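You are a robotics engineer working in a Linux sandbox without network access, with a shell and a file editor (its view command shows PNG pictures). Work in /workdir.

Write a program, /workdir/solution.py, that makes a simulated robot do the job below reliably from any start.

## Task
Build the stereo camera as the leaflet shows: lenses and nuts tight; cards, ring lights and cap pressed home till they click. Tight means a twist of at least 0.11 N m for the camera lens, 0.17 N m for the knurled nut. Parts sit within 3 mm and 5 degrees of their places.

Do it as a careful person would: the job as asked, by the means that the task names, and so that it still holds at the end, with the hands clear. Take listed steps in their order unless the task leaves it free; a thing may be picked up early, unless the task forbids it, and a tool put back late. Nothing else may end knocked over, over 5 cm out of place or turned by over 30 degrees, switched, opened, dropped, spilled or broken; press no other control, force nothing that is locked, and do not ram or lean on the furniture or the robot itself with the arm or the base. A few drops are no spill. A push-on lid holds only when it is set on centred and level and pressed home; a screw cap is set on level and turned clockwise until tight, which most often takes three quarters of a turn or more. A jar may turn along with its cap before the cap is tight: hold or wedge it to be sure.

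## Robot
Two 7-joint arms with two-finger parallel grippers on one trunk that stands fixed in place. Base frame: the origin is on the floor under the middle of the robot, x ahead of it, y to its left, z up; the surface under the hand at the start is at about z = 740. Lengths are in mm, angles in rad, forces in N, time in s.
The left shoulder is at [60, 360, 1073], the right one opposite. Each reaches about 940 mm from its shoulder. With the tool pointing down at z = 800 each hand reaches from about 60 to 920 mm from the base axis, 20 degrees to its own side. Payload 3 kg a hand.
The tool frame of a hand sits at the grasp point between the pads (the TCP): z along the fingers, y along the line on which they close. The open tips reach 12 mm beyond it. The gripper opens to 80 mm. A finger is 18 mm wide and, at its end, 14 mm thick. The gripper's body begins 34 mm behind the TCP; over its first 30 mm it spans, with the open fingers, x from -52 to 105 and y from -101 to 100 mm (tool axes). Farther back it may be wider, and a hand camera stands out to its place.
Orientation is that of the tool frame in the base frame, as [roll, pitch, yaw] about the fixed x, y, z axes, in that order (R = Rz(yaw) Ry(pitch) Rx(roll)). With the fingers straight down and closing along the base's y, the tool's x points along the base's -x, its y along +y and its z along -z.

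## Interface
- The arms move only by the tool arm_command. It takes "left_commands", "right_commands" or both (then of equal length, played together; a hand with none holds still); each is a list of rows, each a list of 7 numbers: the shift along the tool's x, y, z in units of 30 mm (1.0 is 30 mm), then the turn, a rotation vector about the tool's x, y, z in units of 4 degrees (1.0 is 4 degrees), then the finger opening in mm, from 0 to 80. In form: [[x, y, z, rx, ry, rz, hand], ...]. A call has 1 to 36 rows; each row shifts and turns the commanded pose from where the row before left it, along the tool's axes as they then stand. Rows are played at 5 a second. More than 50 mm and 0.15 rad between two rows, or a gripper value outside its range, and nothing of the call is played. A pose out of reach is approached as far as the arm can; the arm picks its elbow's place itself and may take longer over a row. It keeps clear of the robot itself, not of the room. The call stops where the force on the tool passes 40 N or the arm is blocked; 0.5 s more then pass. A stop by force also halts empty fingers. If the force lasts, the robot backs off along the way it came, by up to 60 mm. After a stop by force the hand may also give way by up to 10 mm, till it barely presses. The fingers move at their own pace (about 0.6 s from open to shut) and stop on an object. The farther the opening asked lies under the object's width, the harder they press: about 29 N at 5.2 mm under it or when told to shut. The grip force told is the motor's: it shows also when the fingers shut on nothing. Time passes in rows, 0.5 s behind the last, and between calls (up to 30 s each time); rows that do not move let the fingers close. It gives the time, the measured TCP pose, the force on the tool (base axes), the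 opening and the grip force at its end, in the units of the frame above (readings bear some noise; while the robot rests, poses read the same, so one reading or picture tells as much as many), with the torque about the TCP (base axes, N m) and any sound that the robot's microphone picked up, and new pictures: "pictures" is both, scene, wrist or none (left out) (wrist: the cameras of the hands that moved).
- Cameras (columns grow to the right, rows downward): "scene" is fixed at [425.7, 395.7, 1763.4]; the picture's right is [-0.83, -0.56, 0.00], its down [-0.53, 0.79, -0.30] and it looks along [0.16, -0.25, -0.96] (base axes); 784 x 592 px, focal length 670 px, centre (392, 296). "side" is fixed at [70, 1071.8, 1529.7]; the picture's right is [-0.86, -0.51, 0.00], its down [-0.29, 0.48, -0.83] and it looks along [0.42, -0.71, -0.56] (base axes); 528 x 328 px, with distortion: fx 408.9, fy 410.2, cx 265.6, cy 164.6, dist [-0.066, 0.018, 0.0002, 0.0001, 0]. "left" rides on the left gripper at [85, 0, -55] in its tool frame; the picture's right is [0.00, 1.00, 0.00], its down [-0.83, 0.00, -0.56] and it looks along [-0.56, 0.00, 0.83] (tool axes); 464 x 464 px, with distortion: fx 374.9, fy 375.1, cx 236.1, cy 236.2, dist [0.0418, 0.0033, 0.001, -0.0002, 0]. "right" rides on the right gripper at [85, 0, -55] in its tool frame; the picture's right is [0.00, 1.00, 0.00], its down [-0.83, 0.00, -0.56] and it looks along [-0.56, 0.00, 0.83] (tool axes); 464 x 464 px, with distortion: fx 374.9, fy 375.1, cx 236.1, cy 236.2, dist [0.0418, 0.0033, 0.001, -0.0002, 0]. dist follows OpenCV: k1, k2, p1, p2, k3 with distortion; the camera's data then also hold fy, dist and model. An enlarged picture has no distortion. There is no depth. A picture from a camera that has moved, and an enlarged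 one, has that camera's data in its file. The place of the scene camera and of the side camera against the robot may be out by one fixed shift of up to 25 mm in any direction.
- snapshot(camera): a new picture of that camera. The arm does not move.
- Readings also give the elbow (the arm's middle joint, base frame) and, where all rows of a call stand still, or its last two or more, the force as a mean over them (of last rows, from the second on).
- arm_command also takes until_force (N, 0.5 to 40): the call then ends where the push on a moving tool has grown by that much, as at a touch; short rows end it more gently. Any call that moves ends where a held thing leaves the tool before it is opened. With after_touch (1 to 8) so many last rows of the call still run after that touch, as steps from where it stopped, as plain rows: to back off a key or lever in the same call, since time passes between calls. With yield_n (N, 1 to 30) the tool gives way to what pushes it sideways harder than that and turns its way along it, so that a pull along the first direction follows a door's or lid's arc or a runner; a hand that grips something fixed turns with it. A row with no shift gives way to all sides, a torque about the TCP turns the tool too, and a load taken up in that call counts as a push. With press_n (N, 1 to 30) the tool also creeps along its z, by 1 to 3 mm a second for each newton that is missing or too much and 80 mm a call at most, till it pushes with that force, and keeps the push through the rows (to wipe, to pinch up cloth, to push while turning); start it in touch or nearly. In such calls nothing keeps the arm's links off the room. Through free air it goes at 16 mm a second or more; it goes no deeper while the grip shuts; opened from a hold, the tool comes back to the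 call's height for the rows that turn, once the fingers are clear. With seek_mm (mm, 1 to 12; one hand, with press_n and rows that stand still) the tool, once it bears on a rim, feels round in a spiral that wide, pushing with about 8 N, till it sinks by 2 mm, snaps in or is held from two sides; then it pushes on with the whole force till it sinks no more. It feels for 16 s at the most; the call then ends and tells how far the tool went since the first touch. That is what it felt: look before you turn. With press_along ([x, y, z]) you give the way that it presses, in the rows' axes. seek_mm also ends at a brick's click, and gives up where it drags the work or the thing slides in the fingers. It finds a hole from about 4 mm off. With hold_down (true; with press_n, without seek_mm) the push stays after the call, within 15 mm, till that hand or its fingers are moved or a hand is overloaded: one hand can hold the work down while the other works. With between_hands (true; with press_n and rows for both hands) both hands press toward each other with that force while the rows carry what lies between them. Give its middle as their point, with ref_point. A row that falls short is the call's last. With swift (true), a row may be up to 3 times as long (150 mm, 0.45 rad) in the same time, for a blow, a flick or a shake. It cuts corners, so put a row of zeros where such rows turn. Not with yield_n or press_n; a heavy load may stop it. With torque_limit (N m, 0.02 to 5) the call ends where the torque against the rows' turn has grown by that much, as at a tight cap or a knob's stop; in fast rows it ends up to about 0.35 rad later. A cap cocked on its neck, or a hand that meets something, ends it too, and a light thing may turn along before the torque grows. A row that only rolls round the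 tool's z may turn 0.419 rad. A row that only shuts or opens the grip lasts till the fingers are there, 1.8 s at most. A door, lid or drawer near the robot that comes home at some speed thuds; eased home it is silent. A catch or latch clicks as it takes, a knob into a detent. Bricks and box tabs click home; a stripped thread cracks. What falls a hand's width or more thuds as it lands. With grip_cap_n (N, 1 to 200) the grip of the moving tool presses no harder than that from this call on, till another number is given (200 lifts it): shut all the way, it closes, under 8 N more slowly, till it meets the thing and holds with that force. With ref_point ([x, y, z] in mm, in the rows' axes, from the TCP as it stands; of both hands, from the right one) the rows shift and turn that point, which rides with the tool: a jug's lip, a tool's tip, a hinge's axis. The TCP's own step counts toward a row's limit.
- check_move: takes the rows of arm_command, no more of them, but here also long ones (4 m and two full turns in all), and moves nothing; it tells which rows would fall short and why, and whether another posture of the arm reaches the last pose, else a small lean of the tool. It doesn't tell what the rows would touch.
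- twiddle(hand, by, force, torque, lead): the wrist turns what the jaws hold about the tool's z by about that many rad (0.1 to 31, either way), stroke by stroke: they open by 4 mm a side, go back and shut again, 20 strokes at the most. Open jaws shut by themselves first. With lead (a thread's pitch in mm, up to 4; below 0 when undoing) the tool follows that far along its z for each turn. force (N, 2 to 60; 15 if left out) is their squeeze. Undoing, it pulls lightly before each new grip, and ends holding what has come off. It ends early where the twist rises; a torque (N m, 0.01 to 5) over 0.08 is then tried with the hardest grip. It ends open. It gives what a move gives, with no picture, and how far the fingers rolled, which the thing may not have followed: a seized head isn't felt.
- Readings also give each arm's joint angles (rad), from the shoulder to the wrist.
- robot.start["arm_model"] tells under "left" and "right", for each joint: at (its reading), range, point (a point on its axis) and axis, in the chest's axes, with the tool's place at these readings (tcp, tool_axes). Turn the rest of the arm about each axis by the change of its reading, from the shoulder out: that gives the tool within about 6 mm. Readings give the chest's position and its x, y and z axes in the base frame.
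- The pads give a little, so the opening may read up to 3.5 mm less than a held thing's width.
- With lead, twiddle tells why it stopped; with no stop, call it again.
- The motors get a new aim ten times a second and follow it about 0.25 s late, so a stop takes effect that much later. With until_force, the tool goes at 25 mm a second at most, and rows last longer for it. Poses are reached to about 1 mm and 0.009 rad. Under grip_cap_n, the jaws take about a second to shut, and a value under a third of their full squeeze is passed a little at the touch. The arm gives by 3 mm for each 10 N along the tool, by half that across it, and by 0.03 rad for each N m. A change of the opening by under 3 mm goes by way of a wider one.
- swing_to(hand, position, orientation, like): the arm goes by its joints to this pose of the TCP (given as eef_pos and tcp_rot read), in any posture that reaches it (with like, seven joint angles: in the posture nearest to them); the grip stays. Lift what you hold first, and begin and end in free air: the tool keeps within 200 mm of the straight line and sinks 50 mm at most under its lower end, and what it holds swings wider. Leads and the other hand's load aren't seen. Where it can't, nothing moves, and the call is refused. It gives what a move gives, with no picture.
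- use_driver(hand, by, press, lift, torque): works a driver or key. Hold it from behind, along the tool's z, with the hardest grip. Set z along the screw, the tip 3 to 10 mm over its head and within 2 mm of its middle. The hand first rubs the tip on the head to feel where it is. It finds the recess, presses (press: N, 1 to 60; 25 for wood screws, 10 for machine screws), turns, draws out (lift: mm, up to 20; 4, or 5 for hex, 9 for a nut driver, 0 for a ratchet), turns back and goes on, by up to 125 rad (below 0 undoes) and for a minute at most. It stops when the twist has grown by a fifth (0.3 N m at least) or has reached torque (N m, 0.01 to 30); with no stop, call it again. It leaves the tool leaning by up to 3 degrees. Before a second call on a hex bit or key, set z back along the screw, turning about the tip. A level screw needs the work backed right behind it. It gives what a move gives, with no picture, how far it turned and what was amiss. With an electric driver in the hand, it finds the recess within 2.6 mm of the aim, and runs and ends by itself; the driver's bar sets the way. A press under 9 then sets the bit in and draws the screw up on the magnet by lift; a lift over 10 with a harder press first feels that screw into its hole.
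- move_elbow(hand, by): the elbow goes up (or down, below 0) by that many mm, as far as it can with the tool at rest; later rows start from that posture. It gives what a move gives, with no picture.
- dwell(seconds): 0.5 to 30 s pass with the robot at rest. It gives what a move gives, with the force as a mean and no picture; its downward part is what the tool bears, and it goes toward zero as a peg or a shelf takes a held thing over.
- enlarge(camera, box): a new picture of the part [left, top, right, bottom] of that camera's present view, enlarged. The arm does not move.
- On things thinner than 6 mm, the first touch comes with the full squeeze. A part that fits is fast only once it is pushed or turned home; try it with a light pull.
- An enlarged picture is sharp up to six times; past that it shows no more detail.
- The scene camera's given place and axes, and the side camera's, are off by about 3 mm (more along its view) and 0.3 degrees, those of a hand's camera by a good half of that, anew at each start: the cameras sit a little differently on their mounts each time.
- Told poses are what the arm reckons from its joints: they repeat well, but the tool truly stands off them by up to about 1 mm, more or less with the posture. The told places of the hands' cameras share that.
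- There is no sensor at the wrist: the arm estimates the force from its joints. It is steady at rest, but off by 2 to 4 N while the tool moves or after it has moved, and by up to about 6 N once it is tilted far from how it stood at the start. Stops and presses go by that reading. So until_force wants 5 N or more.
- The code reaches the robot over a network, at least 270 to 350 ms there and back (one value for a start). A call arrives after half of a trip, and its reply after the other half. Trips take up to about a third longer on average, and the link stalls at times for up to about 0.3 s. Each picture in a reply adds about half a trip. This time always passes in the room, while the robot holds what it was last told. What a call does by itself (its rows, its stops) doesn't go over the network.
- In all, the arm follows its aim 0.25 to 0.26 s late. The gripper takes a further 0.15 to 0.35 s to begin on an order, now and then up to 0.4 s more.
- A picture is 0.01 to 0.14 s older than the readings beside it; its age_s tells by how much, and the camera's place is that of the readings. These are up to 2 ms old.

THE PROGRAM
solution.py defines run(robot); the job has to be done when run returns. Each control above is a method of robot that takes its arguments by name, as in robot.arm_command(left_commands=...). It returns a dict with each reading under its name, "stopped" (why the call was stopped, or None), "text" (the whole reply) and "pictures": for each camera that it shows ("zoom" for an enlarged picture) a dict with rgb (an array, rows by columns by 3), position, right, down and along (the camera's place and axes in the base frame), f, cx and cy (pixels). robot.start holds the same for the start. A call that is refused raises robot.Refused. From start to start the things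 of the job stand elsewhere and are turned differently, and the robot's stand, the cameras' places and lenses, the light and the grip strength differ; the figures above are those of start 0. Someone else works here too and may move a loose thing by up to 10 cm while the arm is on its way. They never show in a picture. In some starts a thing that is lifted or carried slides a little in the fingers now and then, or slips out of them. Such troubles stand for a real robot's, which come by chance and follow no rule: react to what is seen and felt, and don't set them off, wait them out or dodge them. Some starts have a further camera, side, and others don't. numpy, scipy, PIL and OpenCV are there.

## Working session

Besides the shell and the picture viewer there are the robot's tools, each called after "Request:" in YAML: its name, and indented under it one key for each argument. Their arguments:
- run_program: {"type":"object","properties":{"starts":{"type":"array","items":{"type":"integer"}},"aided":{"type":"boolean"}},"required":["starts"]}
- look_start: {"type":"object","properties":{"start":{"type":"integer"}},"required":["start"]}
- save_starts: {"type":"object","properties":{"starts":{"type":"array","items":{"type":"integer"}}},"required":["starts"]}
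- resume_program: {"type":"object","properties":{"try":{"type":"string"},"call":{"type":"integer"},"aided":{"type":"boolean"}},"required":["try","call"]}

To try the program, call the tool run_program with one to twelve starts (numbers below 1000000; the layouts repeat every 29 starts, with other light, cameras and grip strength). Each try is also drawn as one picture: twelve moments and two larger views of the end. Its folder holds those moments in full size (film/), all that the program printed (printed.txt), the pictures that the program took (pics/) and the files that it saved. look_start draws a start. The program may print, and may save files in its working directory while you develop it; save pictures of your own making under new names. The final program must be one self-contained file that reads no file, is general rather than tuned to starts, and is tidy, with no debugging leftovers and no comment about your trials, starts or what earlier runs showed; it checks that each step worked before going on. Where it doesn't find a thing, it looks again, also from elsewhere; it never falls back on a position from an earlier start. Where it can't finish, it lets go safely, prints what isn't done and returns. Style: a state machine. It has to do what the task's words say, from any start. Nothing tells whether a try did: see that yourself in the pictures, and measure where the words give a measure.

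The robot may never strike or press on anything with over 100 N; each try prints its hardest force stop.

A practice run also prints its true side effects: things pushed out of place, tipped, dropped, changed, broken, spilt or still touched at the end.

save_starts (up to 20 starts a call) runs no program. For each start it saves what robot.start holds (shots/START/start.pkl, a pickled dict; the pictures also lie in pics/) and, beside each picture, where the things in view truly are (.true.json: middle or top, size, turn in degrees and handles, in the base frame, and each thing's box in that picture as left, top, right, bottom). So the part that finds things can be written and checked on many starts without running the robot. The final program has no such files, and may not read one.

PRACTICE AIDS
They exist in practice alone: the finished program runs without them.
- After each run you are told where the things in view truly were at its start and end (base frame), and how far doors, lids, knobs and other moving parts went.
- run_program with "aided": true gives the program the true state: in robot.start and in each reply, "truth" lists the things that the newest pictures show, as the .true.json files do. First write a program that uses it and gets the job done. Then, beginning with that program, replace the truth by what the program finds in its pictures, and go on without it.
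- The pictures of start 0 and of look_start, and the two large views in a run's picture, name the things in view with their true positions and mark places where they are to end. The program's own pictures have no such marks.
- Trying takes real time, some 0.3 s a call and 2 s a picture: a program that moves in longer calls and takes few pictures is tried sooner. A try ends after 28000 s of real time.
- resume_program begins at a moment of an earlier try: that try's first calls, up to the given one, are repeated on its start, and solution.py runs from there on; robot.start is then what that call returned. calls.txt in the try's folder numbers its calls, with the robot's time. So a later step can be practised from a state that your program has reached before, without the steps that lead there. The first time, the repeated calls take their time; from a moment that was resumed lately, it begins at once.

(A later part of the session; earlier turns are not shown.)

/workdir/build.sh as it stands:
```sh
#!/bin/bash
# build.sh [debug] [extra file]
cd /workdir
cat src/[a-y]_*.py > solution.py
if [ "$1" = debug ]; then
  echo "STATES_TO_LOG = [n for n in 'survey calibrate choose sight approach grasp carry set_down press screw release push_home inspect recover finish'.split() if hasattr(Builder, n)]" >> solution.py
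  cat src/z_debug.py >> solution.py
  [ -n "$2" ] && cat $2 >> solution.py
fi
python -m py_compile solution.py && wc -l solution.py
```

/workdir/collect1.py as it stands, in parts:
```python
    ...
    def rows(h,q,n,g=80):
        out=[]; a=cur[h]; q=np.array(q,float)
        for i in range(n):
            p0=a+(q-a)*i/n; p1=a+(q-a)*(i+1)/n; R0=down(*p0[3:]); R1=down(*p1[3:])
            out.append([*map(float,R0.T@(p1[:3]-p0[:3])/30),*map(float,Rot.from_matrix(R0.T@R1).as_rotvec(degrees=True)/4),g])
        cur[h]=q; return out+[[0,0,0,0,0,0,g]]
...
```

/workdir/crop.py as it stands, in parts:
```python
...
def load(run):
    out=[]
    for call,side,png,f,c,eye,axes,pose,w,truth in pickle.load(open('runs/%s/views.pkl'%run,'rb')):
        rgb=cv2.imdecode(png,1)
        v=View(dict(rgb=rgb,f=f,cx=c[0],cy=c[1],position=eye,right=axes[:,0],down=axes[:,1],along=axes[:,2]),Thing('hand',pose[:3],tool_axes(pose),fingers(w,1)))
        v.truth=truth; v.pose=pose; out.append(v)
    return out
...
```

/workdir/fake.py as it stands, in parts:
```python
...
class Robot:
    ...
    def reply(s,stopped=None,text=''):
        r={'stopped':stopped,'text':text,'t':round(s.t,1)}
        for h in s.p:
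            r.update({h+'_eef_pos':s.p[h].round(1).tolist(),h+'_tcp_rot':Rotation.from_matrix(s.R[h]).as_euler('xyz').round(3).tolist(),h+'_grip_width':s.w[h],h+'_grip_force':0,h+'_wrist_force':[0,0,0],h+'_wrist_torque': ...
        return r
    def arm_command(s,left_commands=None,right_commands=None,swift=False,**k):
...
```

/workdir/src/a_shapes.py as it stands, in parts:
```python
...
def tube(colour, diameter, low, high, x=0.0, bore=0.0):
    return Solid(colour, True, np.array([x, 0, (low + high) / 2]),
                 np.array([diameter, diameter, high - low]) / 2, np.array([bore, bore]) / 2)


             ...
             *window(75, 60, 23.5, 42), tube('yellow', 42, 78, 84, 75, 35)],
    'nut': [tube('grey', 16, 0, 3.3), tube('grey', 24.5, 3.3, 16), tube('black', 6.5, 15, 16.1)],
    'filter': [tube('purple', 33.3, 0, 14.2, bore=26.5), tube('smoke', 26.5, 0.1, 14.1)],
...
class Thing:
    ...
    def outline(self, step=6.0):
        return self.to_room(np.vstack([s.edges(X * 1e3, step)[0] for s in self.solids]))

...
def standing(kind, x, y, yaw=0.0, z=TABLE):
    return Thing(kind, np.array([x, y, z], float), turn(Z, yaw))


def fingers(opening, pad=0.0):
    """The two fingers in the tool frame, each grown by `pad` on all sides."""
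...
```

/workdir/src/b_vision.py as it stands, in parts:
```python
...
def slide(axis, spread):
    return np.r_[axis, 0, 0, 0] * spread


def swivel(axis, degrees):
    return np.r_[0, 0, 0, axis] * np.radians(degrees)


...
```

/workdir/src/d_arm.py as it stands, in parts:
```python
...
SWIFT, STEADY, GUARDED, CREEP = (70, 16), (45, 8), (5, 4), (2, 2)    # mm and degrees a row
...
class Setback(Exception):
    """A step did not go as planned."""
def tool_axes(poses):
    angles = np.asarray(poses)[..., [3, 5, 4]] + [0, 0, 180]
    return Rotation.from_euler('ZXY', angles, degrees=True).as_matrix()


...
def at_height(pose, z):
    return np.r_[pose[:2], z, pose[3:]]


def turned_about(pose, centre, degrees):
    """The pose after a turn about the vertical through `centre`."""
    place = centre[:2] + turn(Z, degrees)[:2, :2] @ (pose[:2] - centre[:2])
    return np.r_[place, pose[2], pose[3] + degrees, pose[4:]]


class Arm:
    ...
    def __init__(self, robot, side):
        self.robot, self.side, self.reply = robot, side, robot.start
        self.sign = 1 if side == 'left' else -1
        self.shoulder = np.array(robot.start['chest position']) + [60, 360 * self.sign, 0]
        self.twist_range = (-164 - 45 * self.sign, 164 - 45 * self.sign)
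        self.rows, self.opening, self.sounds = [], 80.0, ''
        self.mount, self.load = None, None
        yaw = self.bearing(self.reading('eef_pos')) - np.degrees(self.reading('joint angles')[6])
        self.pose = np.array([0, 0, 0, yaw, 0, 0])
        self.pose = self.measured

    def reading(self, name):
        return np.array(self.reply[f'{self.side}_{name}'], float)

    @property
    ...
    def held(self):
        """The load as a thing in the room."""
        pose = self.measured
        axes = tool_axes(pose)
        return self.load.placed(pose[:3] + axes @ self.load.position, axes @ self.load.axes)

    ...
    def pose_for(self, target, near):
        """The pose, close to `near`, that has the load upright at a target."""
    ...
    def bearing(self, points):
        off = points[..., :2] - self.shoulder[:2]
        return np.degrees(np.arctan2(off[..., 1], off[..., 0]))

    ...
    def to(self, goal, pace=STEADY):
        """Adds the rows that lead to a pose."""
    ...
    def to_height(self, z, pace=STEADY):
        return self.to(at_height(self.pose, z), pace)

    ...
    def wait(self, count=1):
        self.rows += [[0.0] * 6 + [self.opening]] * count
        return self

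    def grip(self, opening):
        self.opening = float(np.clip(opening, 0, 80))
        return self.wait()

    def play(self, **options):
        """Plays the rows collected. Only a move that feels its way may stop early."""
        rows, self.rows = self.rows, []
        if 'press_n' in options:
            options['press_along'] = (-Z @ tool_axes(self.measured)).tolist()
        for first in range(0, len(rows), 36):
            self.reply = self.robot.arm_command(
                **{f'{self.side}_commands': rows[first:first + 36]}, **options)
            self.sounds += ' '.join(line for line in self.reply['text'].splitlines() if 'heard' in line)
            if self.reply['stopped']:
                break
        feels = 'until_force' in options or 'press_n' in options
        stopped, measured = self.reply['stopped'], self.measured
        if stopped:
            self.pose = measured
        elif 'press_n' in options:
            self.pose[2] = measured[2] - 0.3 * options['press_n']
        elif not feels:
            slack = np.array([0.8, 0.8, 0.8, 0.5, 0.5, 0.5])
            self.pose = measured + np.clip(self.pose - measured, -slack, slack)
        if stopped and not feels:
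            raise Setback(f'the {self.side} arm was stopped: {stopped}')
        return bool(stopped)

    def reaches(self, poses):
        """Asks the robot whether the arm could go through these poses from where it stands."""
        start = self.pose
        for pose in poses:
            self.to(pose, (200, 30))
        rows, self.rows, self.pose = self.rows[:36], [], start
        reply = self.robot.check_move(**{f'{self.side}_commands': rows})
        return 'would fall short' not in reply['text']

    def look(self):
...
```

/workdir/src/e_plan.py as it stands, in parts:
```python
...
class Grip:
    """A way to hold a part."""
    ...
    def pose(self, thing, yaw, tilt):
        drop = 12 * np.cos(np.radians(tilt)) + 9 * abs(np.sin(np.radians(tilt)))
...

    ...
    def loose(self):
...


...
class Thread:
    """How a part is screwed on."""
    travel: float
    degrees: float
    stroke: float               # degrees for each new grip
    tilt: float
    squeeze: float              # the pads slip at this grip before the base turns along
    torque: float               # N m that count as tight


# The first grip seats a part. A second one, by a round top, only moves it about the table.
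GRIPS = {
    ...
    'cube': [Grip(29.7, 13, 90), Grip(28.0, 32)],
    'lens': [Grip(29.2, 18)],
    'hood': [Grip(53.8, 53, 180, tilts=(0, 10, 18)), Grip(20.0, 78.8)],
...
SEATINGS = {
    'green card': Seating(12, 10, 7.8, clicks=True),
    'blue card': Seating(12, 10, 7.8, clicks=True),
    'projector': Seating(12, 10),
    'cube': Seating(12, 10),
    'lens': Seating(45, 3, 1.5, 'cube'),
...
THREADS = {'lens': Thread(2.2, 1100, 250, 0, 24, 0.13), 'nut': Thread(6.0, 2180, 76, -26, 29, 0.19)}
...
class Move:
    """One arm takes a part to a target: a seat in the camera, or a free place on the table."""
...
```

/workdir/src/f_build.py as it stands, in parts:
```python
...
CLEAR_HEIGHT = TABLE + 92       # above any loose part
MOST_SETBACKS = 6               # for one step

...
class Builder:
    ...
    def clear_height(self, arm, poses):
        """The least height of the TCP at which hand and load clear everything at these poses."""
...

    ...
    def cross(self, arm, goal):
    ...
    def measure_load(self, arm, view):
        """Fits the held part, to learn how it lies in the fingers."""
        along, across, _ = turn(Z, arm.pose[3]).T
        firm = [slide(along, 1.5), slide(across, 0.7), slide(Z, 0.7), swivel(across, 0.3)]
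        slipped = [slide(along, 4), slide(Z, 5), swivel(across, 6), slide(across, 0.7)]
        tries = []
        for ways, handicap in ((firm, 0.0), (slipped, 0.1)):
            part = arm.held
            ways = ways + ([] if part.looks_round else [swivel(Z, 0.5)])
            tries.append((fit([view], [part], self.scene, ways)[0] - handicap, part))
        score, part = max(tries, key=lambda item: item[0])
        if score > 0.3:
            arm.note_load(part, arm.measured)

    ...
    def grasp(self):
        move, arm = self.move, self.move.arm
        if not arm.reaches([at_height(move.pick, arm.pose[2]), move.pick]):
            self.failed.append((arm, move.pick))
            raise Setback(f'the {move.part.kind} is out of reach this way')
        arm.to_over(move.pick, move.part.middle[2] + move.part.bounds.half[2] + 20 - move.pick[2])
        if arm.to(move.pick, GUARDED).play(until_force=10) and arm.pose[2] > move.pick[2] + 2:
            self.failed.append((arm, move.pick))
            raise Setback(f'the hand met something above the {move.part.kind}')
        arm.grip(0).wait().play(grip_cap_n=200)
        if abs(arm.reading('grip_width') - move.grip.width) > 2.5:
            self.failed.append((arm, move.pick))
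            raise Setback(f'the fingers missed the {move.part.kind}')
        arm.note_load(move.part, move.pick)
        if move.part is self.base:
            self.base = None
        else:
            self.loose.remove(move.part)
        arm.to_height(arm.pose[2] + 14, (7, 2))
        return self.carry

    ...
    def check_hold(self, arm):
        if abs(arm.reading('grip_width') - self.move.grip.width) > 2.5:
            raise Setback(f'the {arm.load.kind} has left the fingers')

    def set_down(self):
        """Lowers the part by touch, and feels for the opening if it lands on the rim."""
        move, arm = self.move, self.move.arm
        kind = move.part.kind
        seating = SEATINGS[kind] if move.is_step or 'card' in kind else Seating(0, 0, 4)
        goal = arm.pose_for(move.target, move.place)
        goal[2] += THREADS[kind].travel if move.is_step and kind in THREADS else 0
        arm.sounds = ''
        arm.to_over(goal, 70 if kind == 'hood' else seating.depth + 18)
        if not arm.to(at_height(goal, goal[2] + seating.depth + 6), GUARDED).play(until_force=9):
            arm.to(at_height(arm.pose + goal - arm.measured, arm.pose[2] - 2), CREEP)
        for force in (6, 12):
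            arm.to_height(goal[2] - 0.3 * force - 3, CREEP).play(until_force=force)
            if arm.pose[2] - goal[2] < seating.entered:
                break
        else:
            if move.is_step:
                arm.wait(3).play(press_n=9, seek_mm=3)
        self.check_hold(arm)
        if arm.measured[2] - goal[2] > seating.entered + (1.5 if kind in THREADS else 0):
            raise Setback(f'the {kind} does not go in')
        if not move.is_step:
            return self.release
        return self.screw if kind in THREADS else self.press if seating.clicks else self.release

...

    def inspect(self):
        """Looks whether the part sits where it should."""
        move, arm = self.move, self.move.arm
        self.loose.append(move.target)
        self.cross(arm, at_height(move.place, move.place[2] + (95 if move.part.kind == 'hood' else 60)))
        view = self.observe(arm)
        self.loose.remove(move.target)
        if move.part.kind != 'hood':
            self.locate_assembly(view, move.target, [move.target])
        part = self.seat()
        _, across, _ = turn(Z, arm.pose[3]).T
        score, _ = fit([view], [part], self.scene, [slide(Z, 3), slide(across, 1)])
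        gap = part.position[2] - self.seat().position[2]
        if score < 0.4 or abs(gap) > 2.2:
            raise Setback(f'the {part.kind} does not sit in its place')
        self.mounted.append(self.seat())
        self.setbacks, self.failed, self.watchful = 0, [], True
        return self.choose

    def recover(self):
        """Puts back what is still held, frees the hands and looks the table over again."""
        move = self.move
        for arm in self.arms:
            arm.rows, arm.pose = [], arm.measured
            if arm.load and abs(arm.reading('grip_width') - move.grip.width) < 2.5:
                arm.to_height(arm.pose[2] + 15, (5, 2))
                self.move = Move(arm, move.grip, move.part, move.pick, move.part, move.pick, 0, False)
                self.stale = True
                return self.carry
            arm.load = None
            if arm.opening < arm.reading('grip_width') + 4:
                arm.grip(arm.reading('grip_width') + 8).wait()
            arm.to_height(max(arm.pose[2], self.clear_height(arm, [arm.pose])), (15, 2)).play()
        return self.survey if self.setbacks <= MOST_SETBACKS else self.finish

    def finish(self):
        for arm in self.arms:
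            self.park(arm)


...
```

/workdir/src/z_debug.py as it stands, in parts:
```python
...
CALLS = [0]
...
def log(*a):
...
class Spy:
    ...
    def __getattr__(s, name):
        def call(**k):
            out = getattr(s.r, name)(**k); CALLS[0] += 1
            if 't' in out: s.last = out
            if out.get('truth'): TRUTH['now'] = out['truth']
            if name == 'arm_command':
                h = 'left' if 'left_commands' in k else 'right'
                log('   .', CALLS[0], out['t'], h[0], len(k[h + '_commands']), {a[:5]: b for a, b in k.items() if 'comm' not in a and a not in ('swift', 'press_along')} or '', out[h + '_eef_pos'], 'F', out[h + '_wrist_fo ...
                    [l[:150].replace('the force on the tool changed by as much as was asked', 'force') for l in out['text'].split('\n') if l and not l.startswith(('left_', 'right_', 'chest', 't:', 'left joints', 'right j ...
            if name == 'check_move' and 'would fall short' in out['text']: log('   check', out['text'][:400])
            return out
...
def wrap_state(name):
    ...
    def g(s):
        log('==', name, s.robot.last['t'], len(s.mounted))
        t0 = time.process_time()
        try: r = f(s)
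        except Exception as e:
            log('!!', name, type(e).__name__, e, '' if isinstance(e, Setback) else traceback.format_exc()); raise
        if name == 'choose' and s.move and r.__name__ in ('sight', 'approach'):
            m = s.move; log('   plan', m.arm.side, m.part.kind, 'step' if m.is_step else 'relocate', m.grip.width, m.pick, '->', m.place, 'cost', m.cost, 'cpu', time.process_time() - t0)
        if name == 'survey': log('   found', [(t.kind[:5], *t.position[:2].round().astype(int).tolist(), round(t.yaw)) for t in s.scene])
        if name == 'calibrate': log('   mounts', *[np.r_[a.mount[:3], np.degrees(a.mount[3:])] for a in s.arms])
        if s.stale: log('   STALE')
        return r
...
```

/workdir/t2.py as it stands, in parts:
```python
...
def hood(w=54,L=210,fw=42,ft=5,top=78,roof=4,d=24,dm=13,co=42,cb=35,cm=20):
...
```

View /workdir/v/m.png

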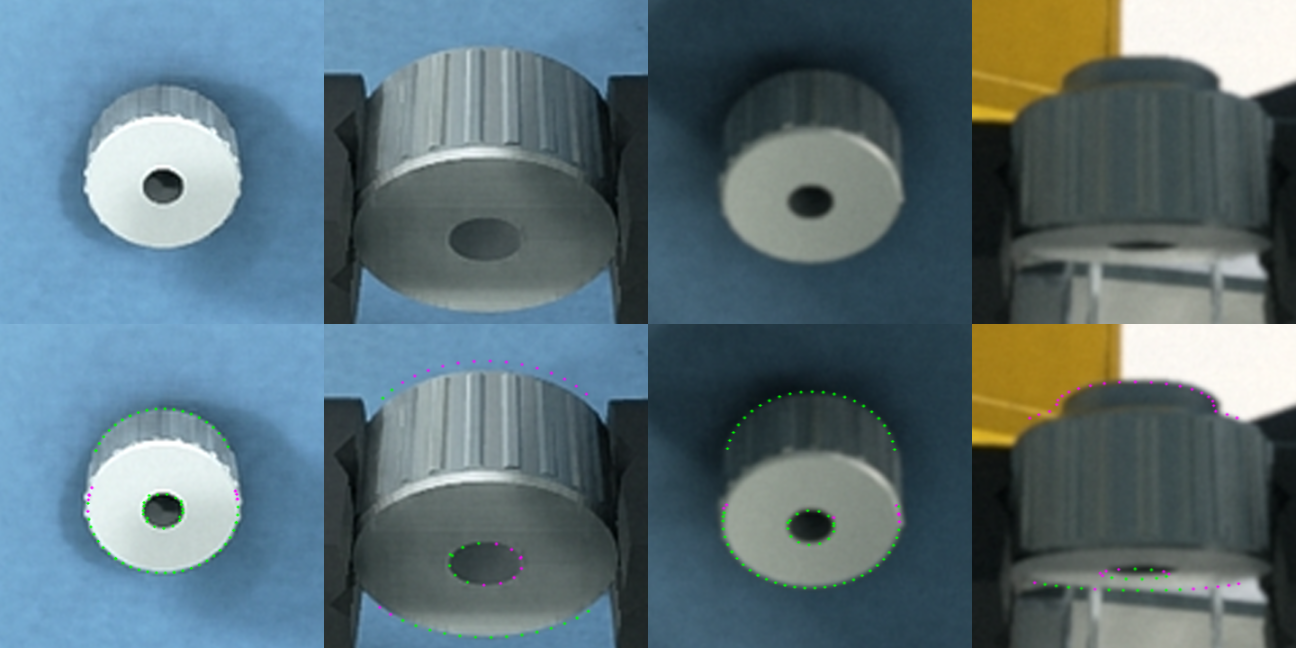

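```bash
cd /workdir && python - <<'EOF'
import re
def sub(path, old, new, count=1):
    s=open(path).read(); assert s.count(old)>=1, (path, old); open(path,'w').write(s.replace(old,new,count))
sub('src/a_shapes.py', "'nut': [tube('grey', 16, 0, 3.3), tube('grey', 24.5, 3.3, 16),", "'nut': [tube('grey', 15.5, 0, 4), tube('grey', 24.4, 4, 16),")

# arm
sub('src/d_arm.py', """        yaw = self.bearing(self.reading('eef_pos')) - np.degrees(self.reading('joint angles')[6])
        self.pose = np.array([0, 0, 0, yaw, 0, 0])
        self.pose = self.measured

    def reading(self, name):
        return np.array(self.reply[f'{self.side}_{name}'], float)
""", """        self.take_bearings()

    def take_bearings(self):
        \"\"\"Reads the pose afresh, counting the turns of the wrist from its last joint.\"\"\"
        yaw = self.bearing(self.reading('eef_pos')) - np.degrees(self.reading('joint angles')[6])
        self.pose = np.array([0, 0, 0, yaw, 0, 0])
        self.pose = self.measured

    def reading(self, name):
        return np.array(self.reply[f'{self.side}_{name}'], float)

    def grips(self, width):
        return abs(self.reading('grip_width') - width) < 2.5 and self.reading('grip_force') > 3
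""")
s=open('src/d_arm.py').read()
a=s.index("    def play(self"); b=s.index("    def reaches(")
s=s[:a]+'''    def play(self, **options):
        """Plays the rows collected. Only a move that feels its way may stop early."""
        rows, self.rows = self.rows, []
        if 'press_n' in options:
            options['press_along'] = (-Z @ tool_axes(self.measured)).tolist()
        for first in range(0, len(rows), 36):
            self.reply = self.robot.arm_command(
                **{f'{self.side}_commands': rows[first:first + 36]}, **options)
            self.clicked |= any(line.startswith('heard') and ('snap' in line or 'click' in line)
                                for line in self.reply['text'].splitlines())
            if self.reply['stopped']:
                break
        feels = bool(options.keys() & {'until_force', 'press_n', 'torque_limit'})
        stopped, measured = self.reply['stopped'], self.measured
        if stopped or 'seek_mm' in options:
            self.pose = measured
        elif 'press_n' in options:
            self.pose[2] = measured[2] - 0.3 * options['press_n']
        elif not feels and (self.load or self.reading('grip_force') < 3):
            slack = np.array([0.8, 0.8, 0.8, 0.5, 0.5, 0.5])
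            self.pose = measured + np.clip(self.pose - measured, -slack, slack)
        if stopped and not (feels and 'asked' in stopped):
            raise Setback(f'the {self.side} arm was {stopped.split(";")[0]}')
        return bool(stopped)

    def twiddle(self, **options):
        """Turns what stands between the fingers. Tells whether it reached the torque asked for."""
        self.reply = self.robot.twiddle(hand=self.side, **options)
        self.opening = float(self.reading('grip_width'))
        self.take_bearings()
        return 'torque asked' in (self.reply['stopped'] or '')

'''+s[b:]
s=s.replace("self.rows, self.opening, self.sounds = [], 80.0, ''","self.rows, self.opening, self.clicked = [], 80.0, False")
open('src/d_arm.py','w').write(s)

# plan
s=open('src/e_plan.py').read()
a=s.index('    """How a part is screwed on."""'); b=s.index("# The first grip seats")
s=s[:a]+'''    """How a part is screwed on."""
    travel: float
    pitch: float
    torque: float               # N m to tighten it with
    stroke: float               # degrees that the hand turns from where it sets the part on
    tilt: float


'''+s[b:]
s=re.sub(r"THREADS = .*\n", "THREADS = {'lens': Thread(2.2, 0.75, 0.17, 80, 0), 'nut': Thread(6.0, 1.0, 0.19, 76, -26)}\n", s)
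s=s.replace("'lens': [Grip(29.2, 18)]","'lens': [Grip(29.2, 20.5)]")
open('src/e_plan.py','w').write(s)

# build
s=open('src/f_build.py').read()
s=s.replace("firm = [slide(along, 1.5), slide(across, 0.7), slide(Z, 0.7), swivel(across, 0.3)]","firm = [slide(along, 0.8), slide(across, 0.7), slide(Z, 0.4), swivel(across, 0.3)]")
s=s.replace("if abs(arm.reading('grip_width') - move.grip.width) > 2.5:\n            self.failed","if not arm.grips(move.grip.width):\n            self.failed")
s=s.replace("if abs(arm.reading('grip_width') - self.move.grip.width) > 2.5:","if not arm.grips(self.move.grip.width):")
s=s.replace("arm.sounds = ''","arm.clicked = False")
a=s.index("        if not move.is_step:\n            return self.release\n        return self.screw"); b=s.index("    def inspect(self)")
s=s[:a]+'''        if move.is_step and kind in THREADS:
            return self.start_thread
        return self.press if move.is_step and seating.clicks else self.release

    def press(self):
        arm = self.move.arm
        home = arm.pose_for(self.move.target, arm.pose)[2]
        arm.load = None
        arm.to_height(home - 8, CREEP).play(until_force=18)
        return self.release

    def start_thread(self):
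        """Turns the part under a light push, swaying a little so that it finds the thread."""
        arm, thread = self.move.arm, THREADS[self.move.part.kind]
        start, centre = arm.pose, arm.held.position
        for index, angle in enumerate(np.linspace(0, thread.stroke, 7)[1:]):
            sway = 0.8 * (index < 5) * np.array([np.cos(2.2 * index), np.sin(2.2 * index), 0, 0, 0, 0])
            arm.to(turned_about(start, centre, -angle) + sway, (5, 8))
        arm.play(press_n=4)
        self.check_hold(arm)
        self.move.target.position[:2], arm.load = arm.held.position[:2], None
        return self.ratchet if thread.tilt else self.spin

    def spin(self):
        """Screws a part home with the wrist alone."""
        arm, thread = self.move.arm, THREADS[self.move.part.kind]
        for _ in range(3):
            if arm.twiddle(by=12, force=15, torque=thread.torque, lead=thread.pitch):
                return self.release
        raise Setback(f'the {self.move.part.kind} does not get tight')

    def ratchet(self):
        """Screws a part home in short strokes of a leaning hand, which clears the hood."""
        move, arm = self.move, self.move.arm
        thread = THREADS[move.part.kind]
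        end = at_height(arm.pose, move.grip.pose(move.target, 0, thread.tilt)[2] + thread.travel - 1)

        def swing(angles):
            for angle in angles:
                arm.to(turned_about(end, move.target.position, angle), (30, 21))

        back = np.linspace(0, thread.stroke, 5)
        arm.grip(move.grip.loose).to(end).play()
        for _ in range(int(360 * thread.travel / thread.pitch / thread.stroke / 3)):
            for _ in range(3):
                swing(back[1:])
                arm.grip(move.grip.width - 3.4)
                swing(back[-2::-1])
                arm.wait().grip(move.grip.loose)
            arm.play(swift=True)
        firm_stops = 0
        for _ in range(14):
            swing(back[1:])
            arm.wait().play(swift=True)
            arm.grip(0).wait().play(grip_cap_n=31)
            if not arm.grips(move.grip.width):
                break
            swing(np.linspace(thread.stroke, 0, 20)[1:])
            stopped = arm.wait().play(torque_limit=thread.torque)
            firm_stops += stopped and arm.pose[3] - end[3] > 0.3 * thread.stroke
            arm.grip(move.grip.loose).play()
            if firm_stops == 2:
                return self.release
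            back = np.linspace(arm.pose[3] - end[3], thread.stroke, 5)
        raise Setback(f'the {move.part.kind} does not get tight')

    def release(self):
        move, arm = self.move, self.move.arm
        part = arm.held if arm.load else move.target
        arm.grip(max(move.grip.loose, arm.opening)).wait()
        arm.load = None
        arm.to_height(arm.pose[2] + 24, (8, 2))
        if move.is_step:
            return self.push_home if SEATINGS[part.kind].clicks and not arm.clicked else self.inspect
        part = standing(part.kind, *part.position[:2], part.yaw, move.target.position[2])
        if part.kind == 'base':
            self.base = part
        else:
            self.loose.append(part)
        self.cross(arm, arm.pose)
        return self.choose

    def push_home(self):
        """Presses on a part with the fingertips, where the grip was too weak to make it click."""
        move, arm = self.move, self.move.arm
        top = move.target.outline()[:, 2].max()
        touch = np.r_[move.target.position[:2], top + 12, arm.pose[3], move.place[4], 0]
        arm.to_height(top + 35).grip(move.grip.width - 24).to(at_height(touch, top + 35)).play()
        arm.to_height(touch[2] - 12, CREEP).play(until_force=30)
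        arm.to_height(top + 35, (8, 2))
        return self.inspect

'''+s[b:]
a=s.index("    def recover(self)"); b=s.index("    def finish(self)")
s=s[:a]+'''    def recover(self):
        """Tries again with what is still held, or puts it back and looks the table over."""
        move = self.move
        for arm in self.arms:
            arm.rows, arm.pose = [], arm.measured
            if arm.load and arm.grips(move.grip.width) and self.setbacks <= MOST_SETBACKS:
                arm.to_height(arm.pose[2] + 15, (5, 2))
                if self.setbacks % 3 == 0 or arm.load.kind == 'hood':
                    self.move = Move(arm, move.grip, move.part, move.pick, move.part, move.pick, 0, False)
                    self.stale = True
                return self.carry
            arm.load = None
            if arm.opening < arm.reading('grip_width') + 4:
                arm.grip(arm.reading('grip_width') + 8).wait()
            arm.to_height(max(arm.pose[2], self.clear_height(arm, [arm.pose])), (15, 2)).play()
        return self.survey if self.setbacks <= MOST_SETBACKS else self.finish

'''+s[b:]
s=s.replace("MOST_SETBACKS = 6 ","MOST_SETBACKS = 3 ")
open('src/f_build.py','w').write(s)
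sub('build.sh',"press screw release","press start_thread spin ratchet release")
sub('src/z_debug.py',"            if name == 'check_move'","            if name == 'twiddle': log('   . twiddle', CALLS[0], out['t'], out['fingers rolled'], out['strokes'], out['stopped'], out[k['hand'] + '_eef_pos'])\n            if name == 'check_move'")
sub('src/z_debug.py',"            log('!!', name,","            if 'no way' in str(e): s.setbacks = 99\n            log('!!', name,")
EOF
grep -rh "seek\|since the first touch" runs/015_start*/log.txt | cut -c1-330 | head -4; grep -h "stopped in" runs/01[15]*/log.txt | grep -o "hand): [^;]*" | sort | uniq -c; ./build.sh debug; grep -n "sounds\|heard\|twiddle\|torque_limit" fake.py | head
```

```text
   . 278 701.4 r 3 {'press': 9, 'seek_': 3} [548.1, 44.4, 788.2] F [-6.3, -2.7, 7.2] Tz -0.23 w 23.7 28.6 ['the right tool went since the first touch: [-0.2, 3.4, -1.7]', 'stops so far: 1, the hardest at 40 N']
   . 330 804.3 r 3 {'press': 9, 'seek_': 3} [546.5, 43.0, 788.3] F [-5.9, -1.6, 8.1] Tz -0.26 w 23.7 29.0 ['the right tool went since the first touch: [-1.6, 3.5, -0.6]', 'stops so far: 1, the hardest at 40 N']
   . 382 907.8 r 3 {'press': 9, 'seek_': 3} [547.2, 43.9, 789.3] F [-3.9, -3.1, 9.5] Tz -0.13 w 23.7 29.1 ['the right tool went since the first touch: [-1.1, 3.2, -0.2]', 'stops so far: 1, the hardest at 40 N']
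   . 434 1016.0 r 3 {'press': 9, 'seek_': 3} [546.5, 43.8, 790.9] F [-3.9, -5.1, 8.2] Tz -0.13 w 23.7 29.0 ['the right tool went since the first touch: [-1.8, 3.1, -0.2]', 'stops so far: 1, the hardest at 40 N']
     71 hand): force
      1 hand): it sank and bears again, or is held from two sides
     12 hand): the force on the tool changed by as much as was asked
      5 hand): the force on the tool passed its limit at 40 N (the readings are from after the stop)
      5 hand): the held thing left the tool
      4 hand): the torque grew by the amount asked
1668 solution.py
71:                        return s.reply('force','heard: snap' if ok and k.get('until_force',0)>12 else '')
```

```bash
cd /workdir && cat fake.py | cut -c1-240
```

```text
"""Offline stand-in for the robot: kinematics, crude contact, own renderer. Smoke tests only."""
import sys,os,pickle,json,glob,runpy,numpy as np,cv2
from scipy.spatial.transform import Rotation
os.makedirs('/tmp/fk%s'%sys.argv[1],exist_ok=True); os.chdir('/tmp/fk%s'%sys.argv[1])
M=runpy.run_path('/workdir/solution.py'); globals().update({k:v for k,v in M.items() if not k.startswith('__')})
class Robot:
    class Refused(Exception): pass
    def __init__(s,n,events=''):
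        T={}
        for f in glob.glob(f'/workdir/shots/{n}/pics/*.true.json'):
            for t in json.load(open(f))['things']: T[(t['name'],tuple(t['centre']))]=t
        s.things=[standing(NAME[t['name']],*t['centre'][:2],t['yaw'],t['foot_top_z'][0]) for t in T.values()]
        hood=s.get('hood')
        s.fixed=[standing('holder',*np.mean([t.position[:2] for t in s.things if 'card' in t.kind],0),90),
                 leaflet_board((max(925,hood.position[0]+95,*[t.position[0]+80 for t in s.things if abs(t.position[1]-hood.position[1])<230]),hood.position[1]),0,410)]
        s.start=pickle.load(open('/workdir/shots/0/start.pkl','rb')); s.t=0; s.events=events.split(','); s.seated=[]
        s.p={h:np.array(s.start[h+'_eef_pos']) for h in('left','right')}; s.R={h:tool_axes(np.zeros(6)) for h in s.p}
        s.w={h:80. for h in s.p}; s.held={h:None for h in s.p}; s.tz=0; s.picks=0
    def get(s,k): return [t for t in s.things if t.kind==k][0]
    def support(s,t):
        b=s.get('base')
        for st in STEPS:
            if st[0]==t.kind and t is not b:
                q=nominal_seat(b,st)
                if np.linalg.norm(q.position[:2]-t.position[:2])<2: return q.position[2]+(THREADS[t.kind].travel if t.kind in THREADS else 0),True
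        if 'card' in t.kind and s.fixed[0].distance(np.array([[*t.position[:2],742]]))[0]<0: return 745,False
        g=Ground([o for o in s.things+s.fixed if o is not t]); return g.heights[g.cells(t.outline())].max(),False
    def reply(s,stopped=None,text=''):
        r={'stopped':stopped,'text':text,'t':round(s.t,1)}
        for h in s.p:
            r.update({h+'_eef_pos':s.p[h].round(1).tolist(),h+'_tcp_rot':Rotation.from_matrix(s.R[h]).as_euler('xyz').round(3).tolist(),h+'_grip_width':s.w[h],h+'_grip_force':0,h+'_wrist_force':[0,0,0],h+'_wrist_torque':[0,0,s.tz]})
        return r
    def arm_command(s,left_commands=None,right_commands=None,swift=False,**k):
        h='left' if left_commands else 'right'; rows=left_commands or right_commands; s.t+=.9
        assert len(rows)<=36 and not(swift and 'press_n' in k); json.dumps([rows,k])
        for r in rows:
            d,a=np.linalg.norm(r[:3])*30,np.radians(np.linalg.norm(r[3:6])*4); m=3 if swift else 1
            if d>50*m or a>.15*m: raise AssertionError('row too long %s'%r)
        for r in rows:
            s.t+=.2; p0,R0=s.p[h],s.R[h]; s.p[h]=p0+R0@np.array(r[:3])*30; s.R[h]=R0@Rotation.from_rotvec(np.array(r[3:6])*4,degrees=True).as_matrix()
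            t=s.held[h]
            if t and r[6]>s.w[h]:
                s.held[h]=None; s.tz=0
                if t not in s.seated:
                    t.position[2],ok=s.support(t)
                    if ok: s.seated.append(t)
                t=None
            if not t:
                for o in s.things:
                    for g in GRIPS[o.kind]:
                        e=(o.position+[0,0,g.tips+13]-s.p[h])
                        if np.linalg.norm(e[:2])<6 and abs(e[2])<(8 if o.kind=='nut' else 4) and r[6]<g.width<=s.w[h]:
                            s.held[h]=o; s.w[h]=g.width; s.picks+=o not in s.seated; s.t+=.6
                if not s.held[h]: s.w[h]=r[6]
                for ev in s.events:
                    if ev.startswith('move:'):
                        o=s.get(ev[5:])
                        if np.linalg.norm(o.middle-s.p[h])<200: o.position=o.position+[-20,-75,0]; s.events.remove(ev); log('FAKE moved',ev)
            elif t in s.seated:
                if t.kind in THREADS:
                    t.spun=getattr(t,'spun',0)-Rotation.from_matrix(s.R[h]@R0.T).as_rotvec(degrees=True)[2]; th=THREADS[t.kind]
                    t.position[2]=TABLE+SEATINGS[t.kind].height+th.travel*max(0,1-t.spun/th.degrees); s.tz=.25*(t.spun>th.degrees)
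            else:
                D=s.R[h]@R0.T; t.position=s.p[h]+D@(t.position-p0); t.axes=D@t.axes
                if 'drop:%d'%s.picks in s.events and t.position[2]>790:
                    s.events.remove('drop:%d'%s.picks); t.position[2]=s.support(t)[0]; s.held[h]=None; s.w[h]=0; log('FAKE dropped'); return s.reply('the held thing left the tool')
                if s.p[h][2]<p0[2]-.01:
                    z,ok=s.support(t)
                    if t.position[2]<z:
                        s.p[h][2]+=z-t.position[2]; t.position[2]=z
                        return s.reply('force','heard: snap' if ok and k.get('until_force',0)>12 else '')
        return s.reply()
    def check_move(s,**k): return {'text':'fine'}
    def dwell(s,seconds): s.t+=seconds; return s.reply()
    def enlarge(s,camera,box):
        h=camera; R=s.R[h]; s.t+=.5
        pic=dict(rgb=np.zeros((464,464,3),np.uint8),f=375.,cx=232.,cy=232.,position=s.p[h]+R@[85,0,-55],right=R@[0,1,0],down=R@unit(np.array([-.83,0,-.56])),along=R@unit(np.array([-.56,0,.83])))
        v=View(pic,Thing('hand',s.p[h],R,fingers(s.w[h]))); px=np.dstack(np.meshgrid(np.arange(464.),np.arange(464.))).reshape(-1,2)
        c,d=v.render(px,s.things+s.fixed); P=v.eye+v.rays(px)*d[:,None]
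        c[(c==0)&((P[:,0]<390)|(P[:,1]<-560)|(P[:,1]>830))]=COLOURS.index('grey')
        pic['rgb']=cv2.GaussianBlur(np.array(list(PALETTE.values()),np.uint8)[c].reshape(464,464,3),(0,0),.6)
        return {'pictures':{'zoom':pic},'text':'','stopped':None}
r=Robot(int(sys.argv[1]),sys.argv[2] if len(sys.argv)>2 else ''); M['run'](r)
print('seated',len(r.seated),'t',r.t)
```

```bash
cd /workdir && cat build.sh && wc -l src/* && cat src/d_arm.py
```

```text
#!/bin/bash
# build.sh [debug] [extra file]
cd /workdir
cat src/[a-y]_*.py > solution.py
if [ "$1" = debug ]; then
  echo "STATES_TO_LOG = [n for n in 'survey calibrate choose sight approach grasp carry set_down press start_thread spin ratchet release push_home inspect recover finish'.split() if hasattr(Builder, n)]" >> solution.py
  cat src/z_debug.py >> solution.py
  [ -n "$2" ] && cat $2 >> solution.py
fi
python -m py_compile solution.py && wc -l solution.py
  232 src/a_shapes.py
  235 src/b_vision.py
  188 src/c_survey.py
  180 src/d_arm.py
  298 src/e_plan.py
  463 src/f_build.py
   71 src/z_debug.py
 1667 total


# ---------------------------------------------------------------------------------------------
# The arms
# ---------------------------------------------------------------------------------------------
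# A pose is [x, y, z, yaw, tilt, roll]. At zero angles the fingers point down and close along y,
# with the camera on the robot's side. A tilt above zero raises the camera.

SWIFT, STEADY, GUARDED, CREEP = (70, 16), (45, 8), (5, 4), (2, 2)    # mm and degrees a row
FULL_STRETCH = 719.0


class Setback(Exception):
    """A step did not go as planned."""


def tool_axes(poses):
    angles = np.asarray(poses)[..., [3, 5, 4]] + [0, 0, 180]
    return Rotation.from_euler('ZXY', angles, degrees=True).as_matrix()


def pose_from(position, axes, near_yaw):
    yaw, roll, tilt = Rotation.from_matrix(axes).as_euler('ZXY', degrees=True)
    return np.r_[position, near_yaw + wrap(yaw - near_yaw), wrap(tilt - 180), roll]


def at_height(pose, z):
    return np.r_[pose[:2], z, pose[3:]]


def turned_about(pose, centre, degrees):
    """The pose after a turn about the vertical through `centre`."""
    place = centre[:2] + turn(Z, degrees)[:2, :2] @ (pose[:2] - centre[:2])
    return np.r_[place, pose[2], pose[3] + degrees, pose[4:]]


class Arm:
    """One arm: collects rows, plays them, and keeps track of its pose and of what it holds."""

    def __init__(self, robot, side):
        self.robot, self.side, self.reply = robot, side, robot.start
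        self.sign = 1 if side == 'left' else -1
        self.shoulder = np.array(robot.start['chest position']) + [60, 360 * self.sign, 0]
        self.twist_range = (-164 - 45 * self.sign, 164 - 45 * self.sign)
        self.rows, self.opening, self.clicked = [], 80.0, False
        self.mount, self.load = None, None
        self.take_bearings()

    def take_bearings(self):
        """Reads the pose afresh, counting the turns of the wrist from its last joint."""
        yaw = self.bearing(self.reading('eef_pos')) - np.degrees(self.reading('joint angles')[6])
        self.pose = np.array([0, 0, 0, yaw, 0, 0])
        self.pose = self.measured

    def reading(self, name):
        return np.array(self.reply[f'{self.side}_{name}'], float)

    def grips(self, width):
        return abs(self.reading('grip_width') - width) < 2.5 and self.reading('grip_force') > 3

    @property
    def measured(self):
        axes = Rotation.from_euler('xyz', self.reading('tcp_rot')).as_matrix()
        return pose_from(self.reading('eef_pos'), axes, self.pose[3])

    @property
    def held(self):
        """The load as a thing in the room."""
        pose = self.measured
        axes = tool_axes(pose)
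        return self.load.placed(pose[:3] + axes @ self.load.position, axes @ self.load.axes)

    def note_load(self, thing, pose):
        axes = tool_axes(pose)
        self.load = thing.placed((thing.position - pose[:3]) @ axes, axes.T @ thing.axes)

    def pose_for(self, target, near):
        """The pose, close to `near`, that has the load upright at a target."""
        axes = tool_axes(near)
        axes = Rotation.from_rotvec(np.cross(axes @ self.load.axes[:, 2], Z)).as_matrix() @ axes
        if target.kind in SYMMETRY:
            yaw = self.load.placed(target.position, axes @ self.load.axes).yaw
            axes = turn(Z, wrap(target.yaw - yaw, min(SYMMETRY[target.kind], 180))) @ axes
        return pose_from(target.position - axes @ self.load.position, axes, near[3])

    def bearing(self, points):
        off = points[..., :2] - self.shoulder[:2]
        return np.degrees(np.arctan2(off[..., 1], off[..., 0]))

    def posture(self, poses):
        """For each pose, how far the arm is stretched and how far its wrist is twisted."""
        own = np.einsum('ni,nij->nj', poses[:, :3] - self.shoulder, tool_axes(poses))
        stretch = np.hypot(own[:, 2] - 207, np.hypot(own[:, 0], own[:, 1]) - 88)
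        rough = poses[:, 3] - self.bearing(poses)
        return stretch, rough + wrap(np.degrees(np.arctan2(-own[:, 1], -own[:, 0])) - rough)

    def drawn_in(self, poses):
        """The poses, those out of reach moved toward the shoulder."""
        poses = np.array(poses, float)
        for _ in range(4):
            excess = np.maximum(self.posture(poses)[0] - (FULL_STRETCH - 4), 0)
            poses[:, :2] -= unit(poses[:, :2] - self.shoulder[:2]) * excess[:, None]
        return poses

    def to(self, goal, pace=STEADY):
        """Adds the rows that lead to a pose."""
        change = goal - self.pose
        count = max(np.linalg.norm(change[:3]) / pace[0], np.linalg.norm(change[3:]) / pace[1], 1)
        for pose in np.linspace(self.pose, goal, int(np.ceil(count - 1e-6)) + 1)[1:]:
            axes = tool_axes(self.pose)
            rotation = Rotation.from_matrix(axes.T @ tool_axes(pose)).as_rotvec(degrees=True)
            self.rows.append([*((pose - self.pose)[:3] @ axes / 30).tolist(),
                              *(rotation / 4).tolist(), self.opening])
            self.pose = pose
        return self

    def to_height(self, z, pace=STEADY):
        return self.to(at_height(self.pose, z), pace)

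    def to_over(self, goal, height):
        """Moves level till it is over a pose, then down to `height` above it."""
        self.to(at_height(goal, self.pose[2]))
        self.to_height(min(self.pose[2], goal[2] + height), (25, 2)).play()

    def wait(self, count=1):
        self.rows += [[0.0] * 6 + [self.opening]] * count
        return self

    def grip(self, opening):
        self.opening = float(np.clip(opening, 0, 80))
        return self.wait()

    def play(self, **options):
        """Plays the rows collected. Only a move that feels its way may stop early."""
        rows, self.rows = self.rows, []
        if 'press_n' in options:
            options['press_along'] = (-Z @ tool_axes(self.measured)).tolist()
        for first in range(0, len(rows), 36):
            self.reply = self.robot.arm_command(
                **{f'{self.side}_commands': rows[first:first + 36]}, **options)
            self.clicked |= any(line.startswith('heard') and ('snap' in line or 'click' in line)
                                for line in self.reply['text'].splitlines())
            if self.reply['stopped']:
                break
        feels = bool(options.keys() & {'until_force', 'press_n', 'torque_limit'})
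        stopped, measured = self.reply['stopped'], self.measured
        if stopped or 'seek_mm' in options:
            self.pose = measured
        elif 'press_n' in options:
            self.pose[2] = measured[2] - 0.3 * options['press_n']
        elif not feels and (self.load or self.reading('grip_force') < 3):
            slack = np.array([0.8, 0.8, 0.8, 0.5, 0.5, 0.5])
            self.pose = measured + np.clip(self.pose - measured, -slack, slack)
        if stopped and not (feels and 'asked' in stopped):
            raise Setback(f'the {self.side} arm was {stopped.split(";")[0]}')
        return bool(stopped)

    def twiddle(self, **options):
        """Turns what stands between the fingers. Tells whether it reached the torque asked for."""
        self.reply = self.robot.twiddle(hand=self.side, **options)
        self.opening = float(self.reading('grip_width'))
        self.take_bearings()
        return 'torque asked' in (self.reply['stopped'] or '')

    def reaches(self, poses):
        """Asks the robot whether the arm could go through these poses from where it stands."""
        start = self.pose
        for pose in poses:
            self.to(pose, (200, 30))
        rows, self.rows, self.pose = self.rows[:36], [], start
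        reply = self.robot.check_move(**{f'{self.side}_commands': rows})
        return 'would fall short' not in reply['text']

    def look(self):
        """A new picture of the hand's camera."""
        width = self.robot.start['pictures'][self.side]['rgb'].shape[1]
        picture = self.robot.enlarge(camera=self.side, box=[0, 0, width, width])['pictures']['zoom']
        pose = self.measured
        hand = Thing('hand', pose[:3], tool_axes(pose), fingers(float(self.reading('grip_width')), 1))
        return View(picture, hand, np.zeros(6) if self.mount is None else self.mount)
```

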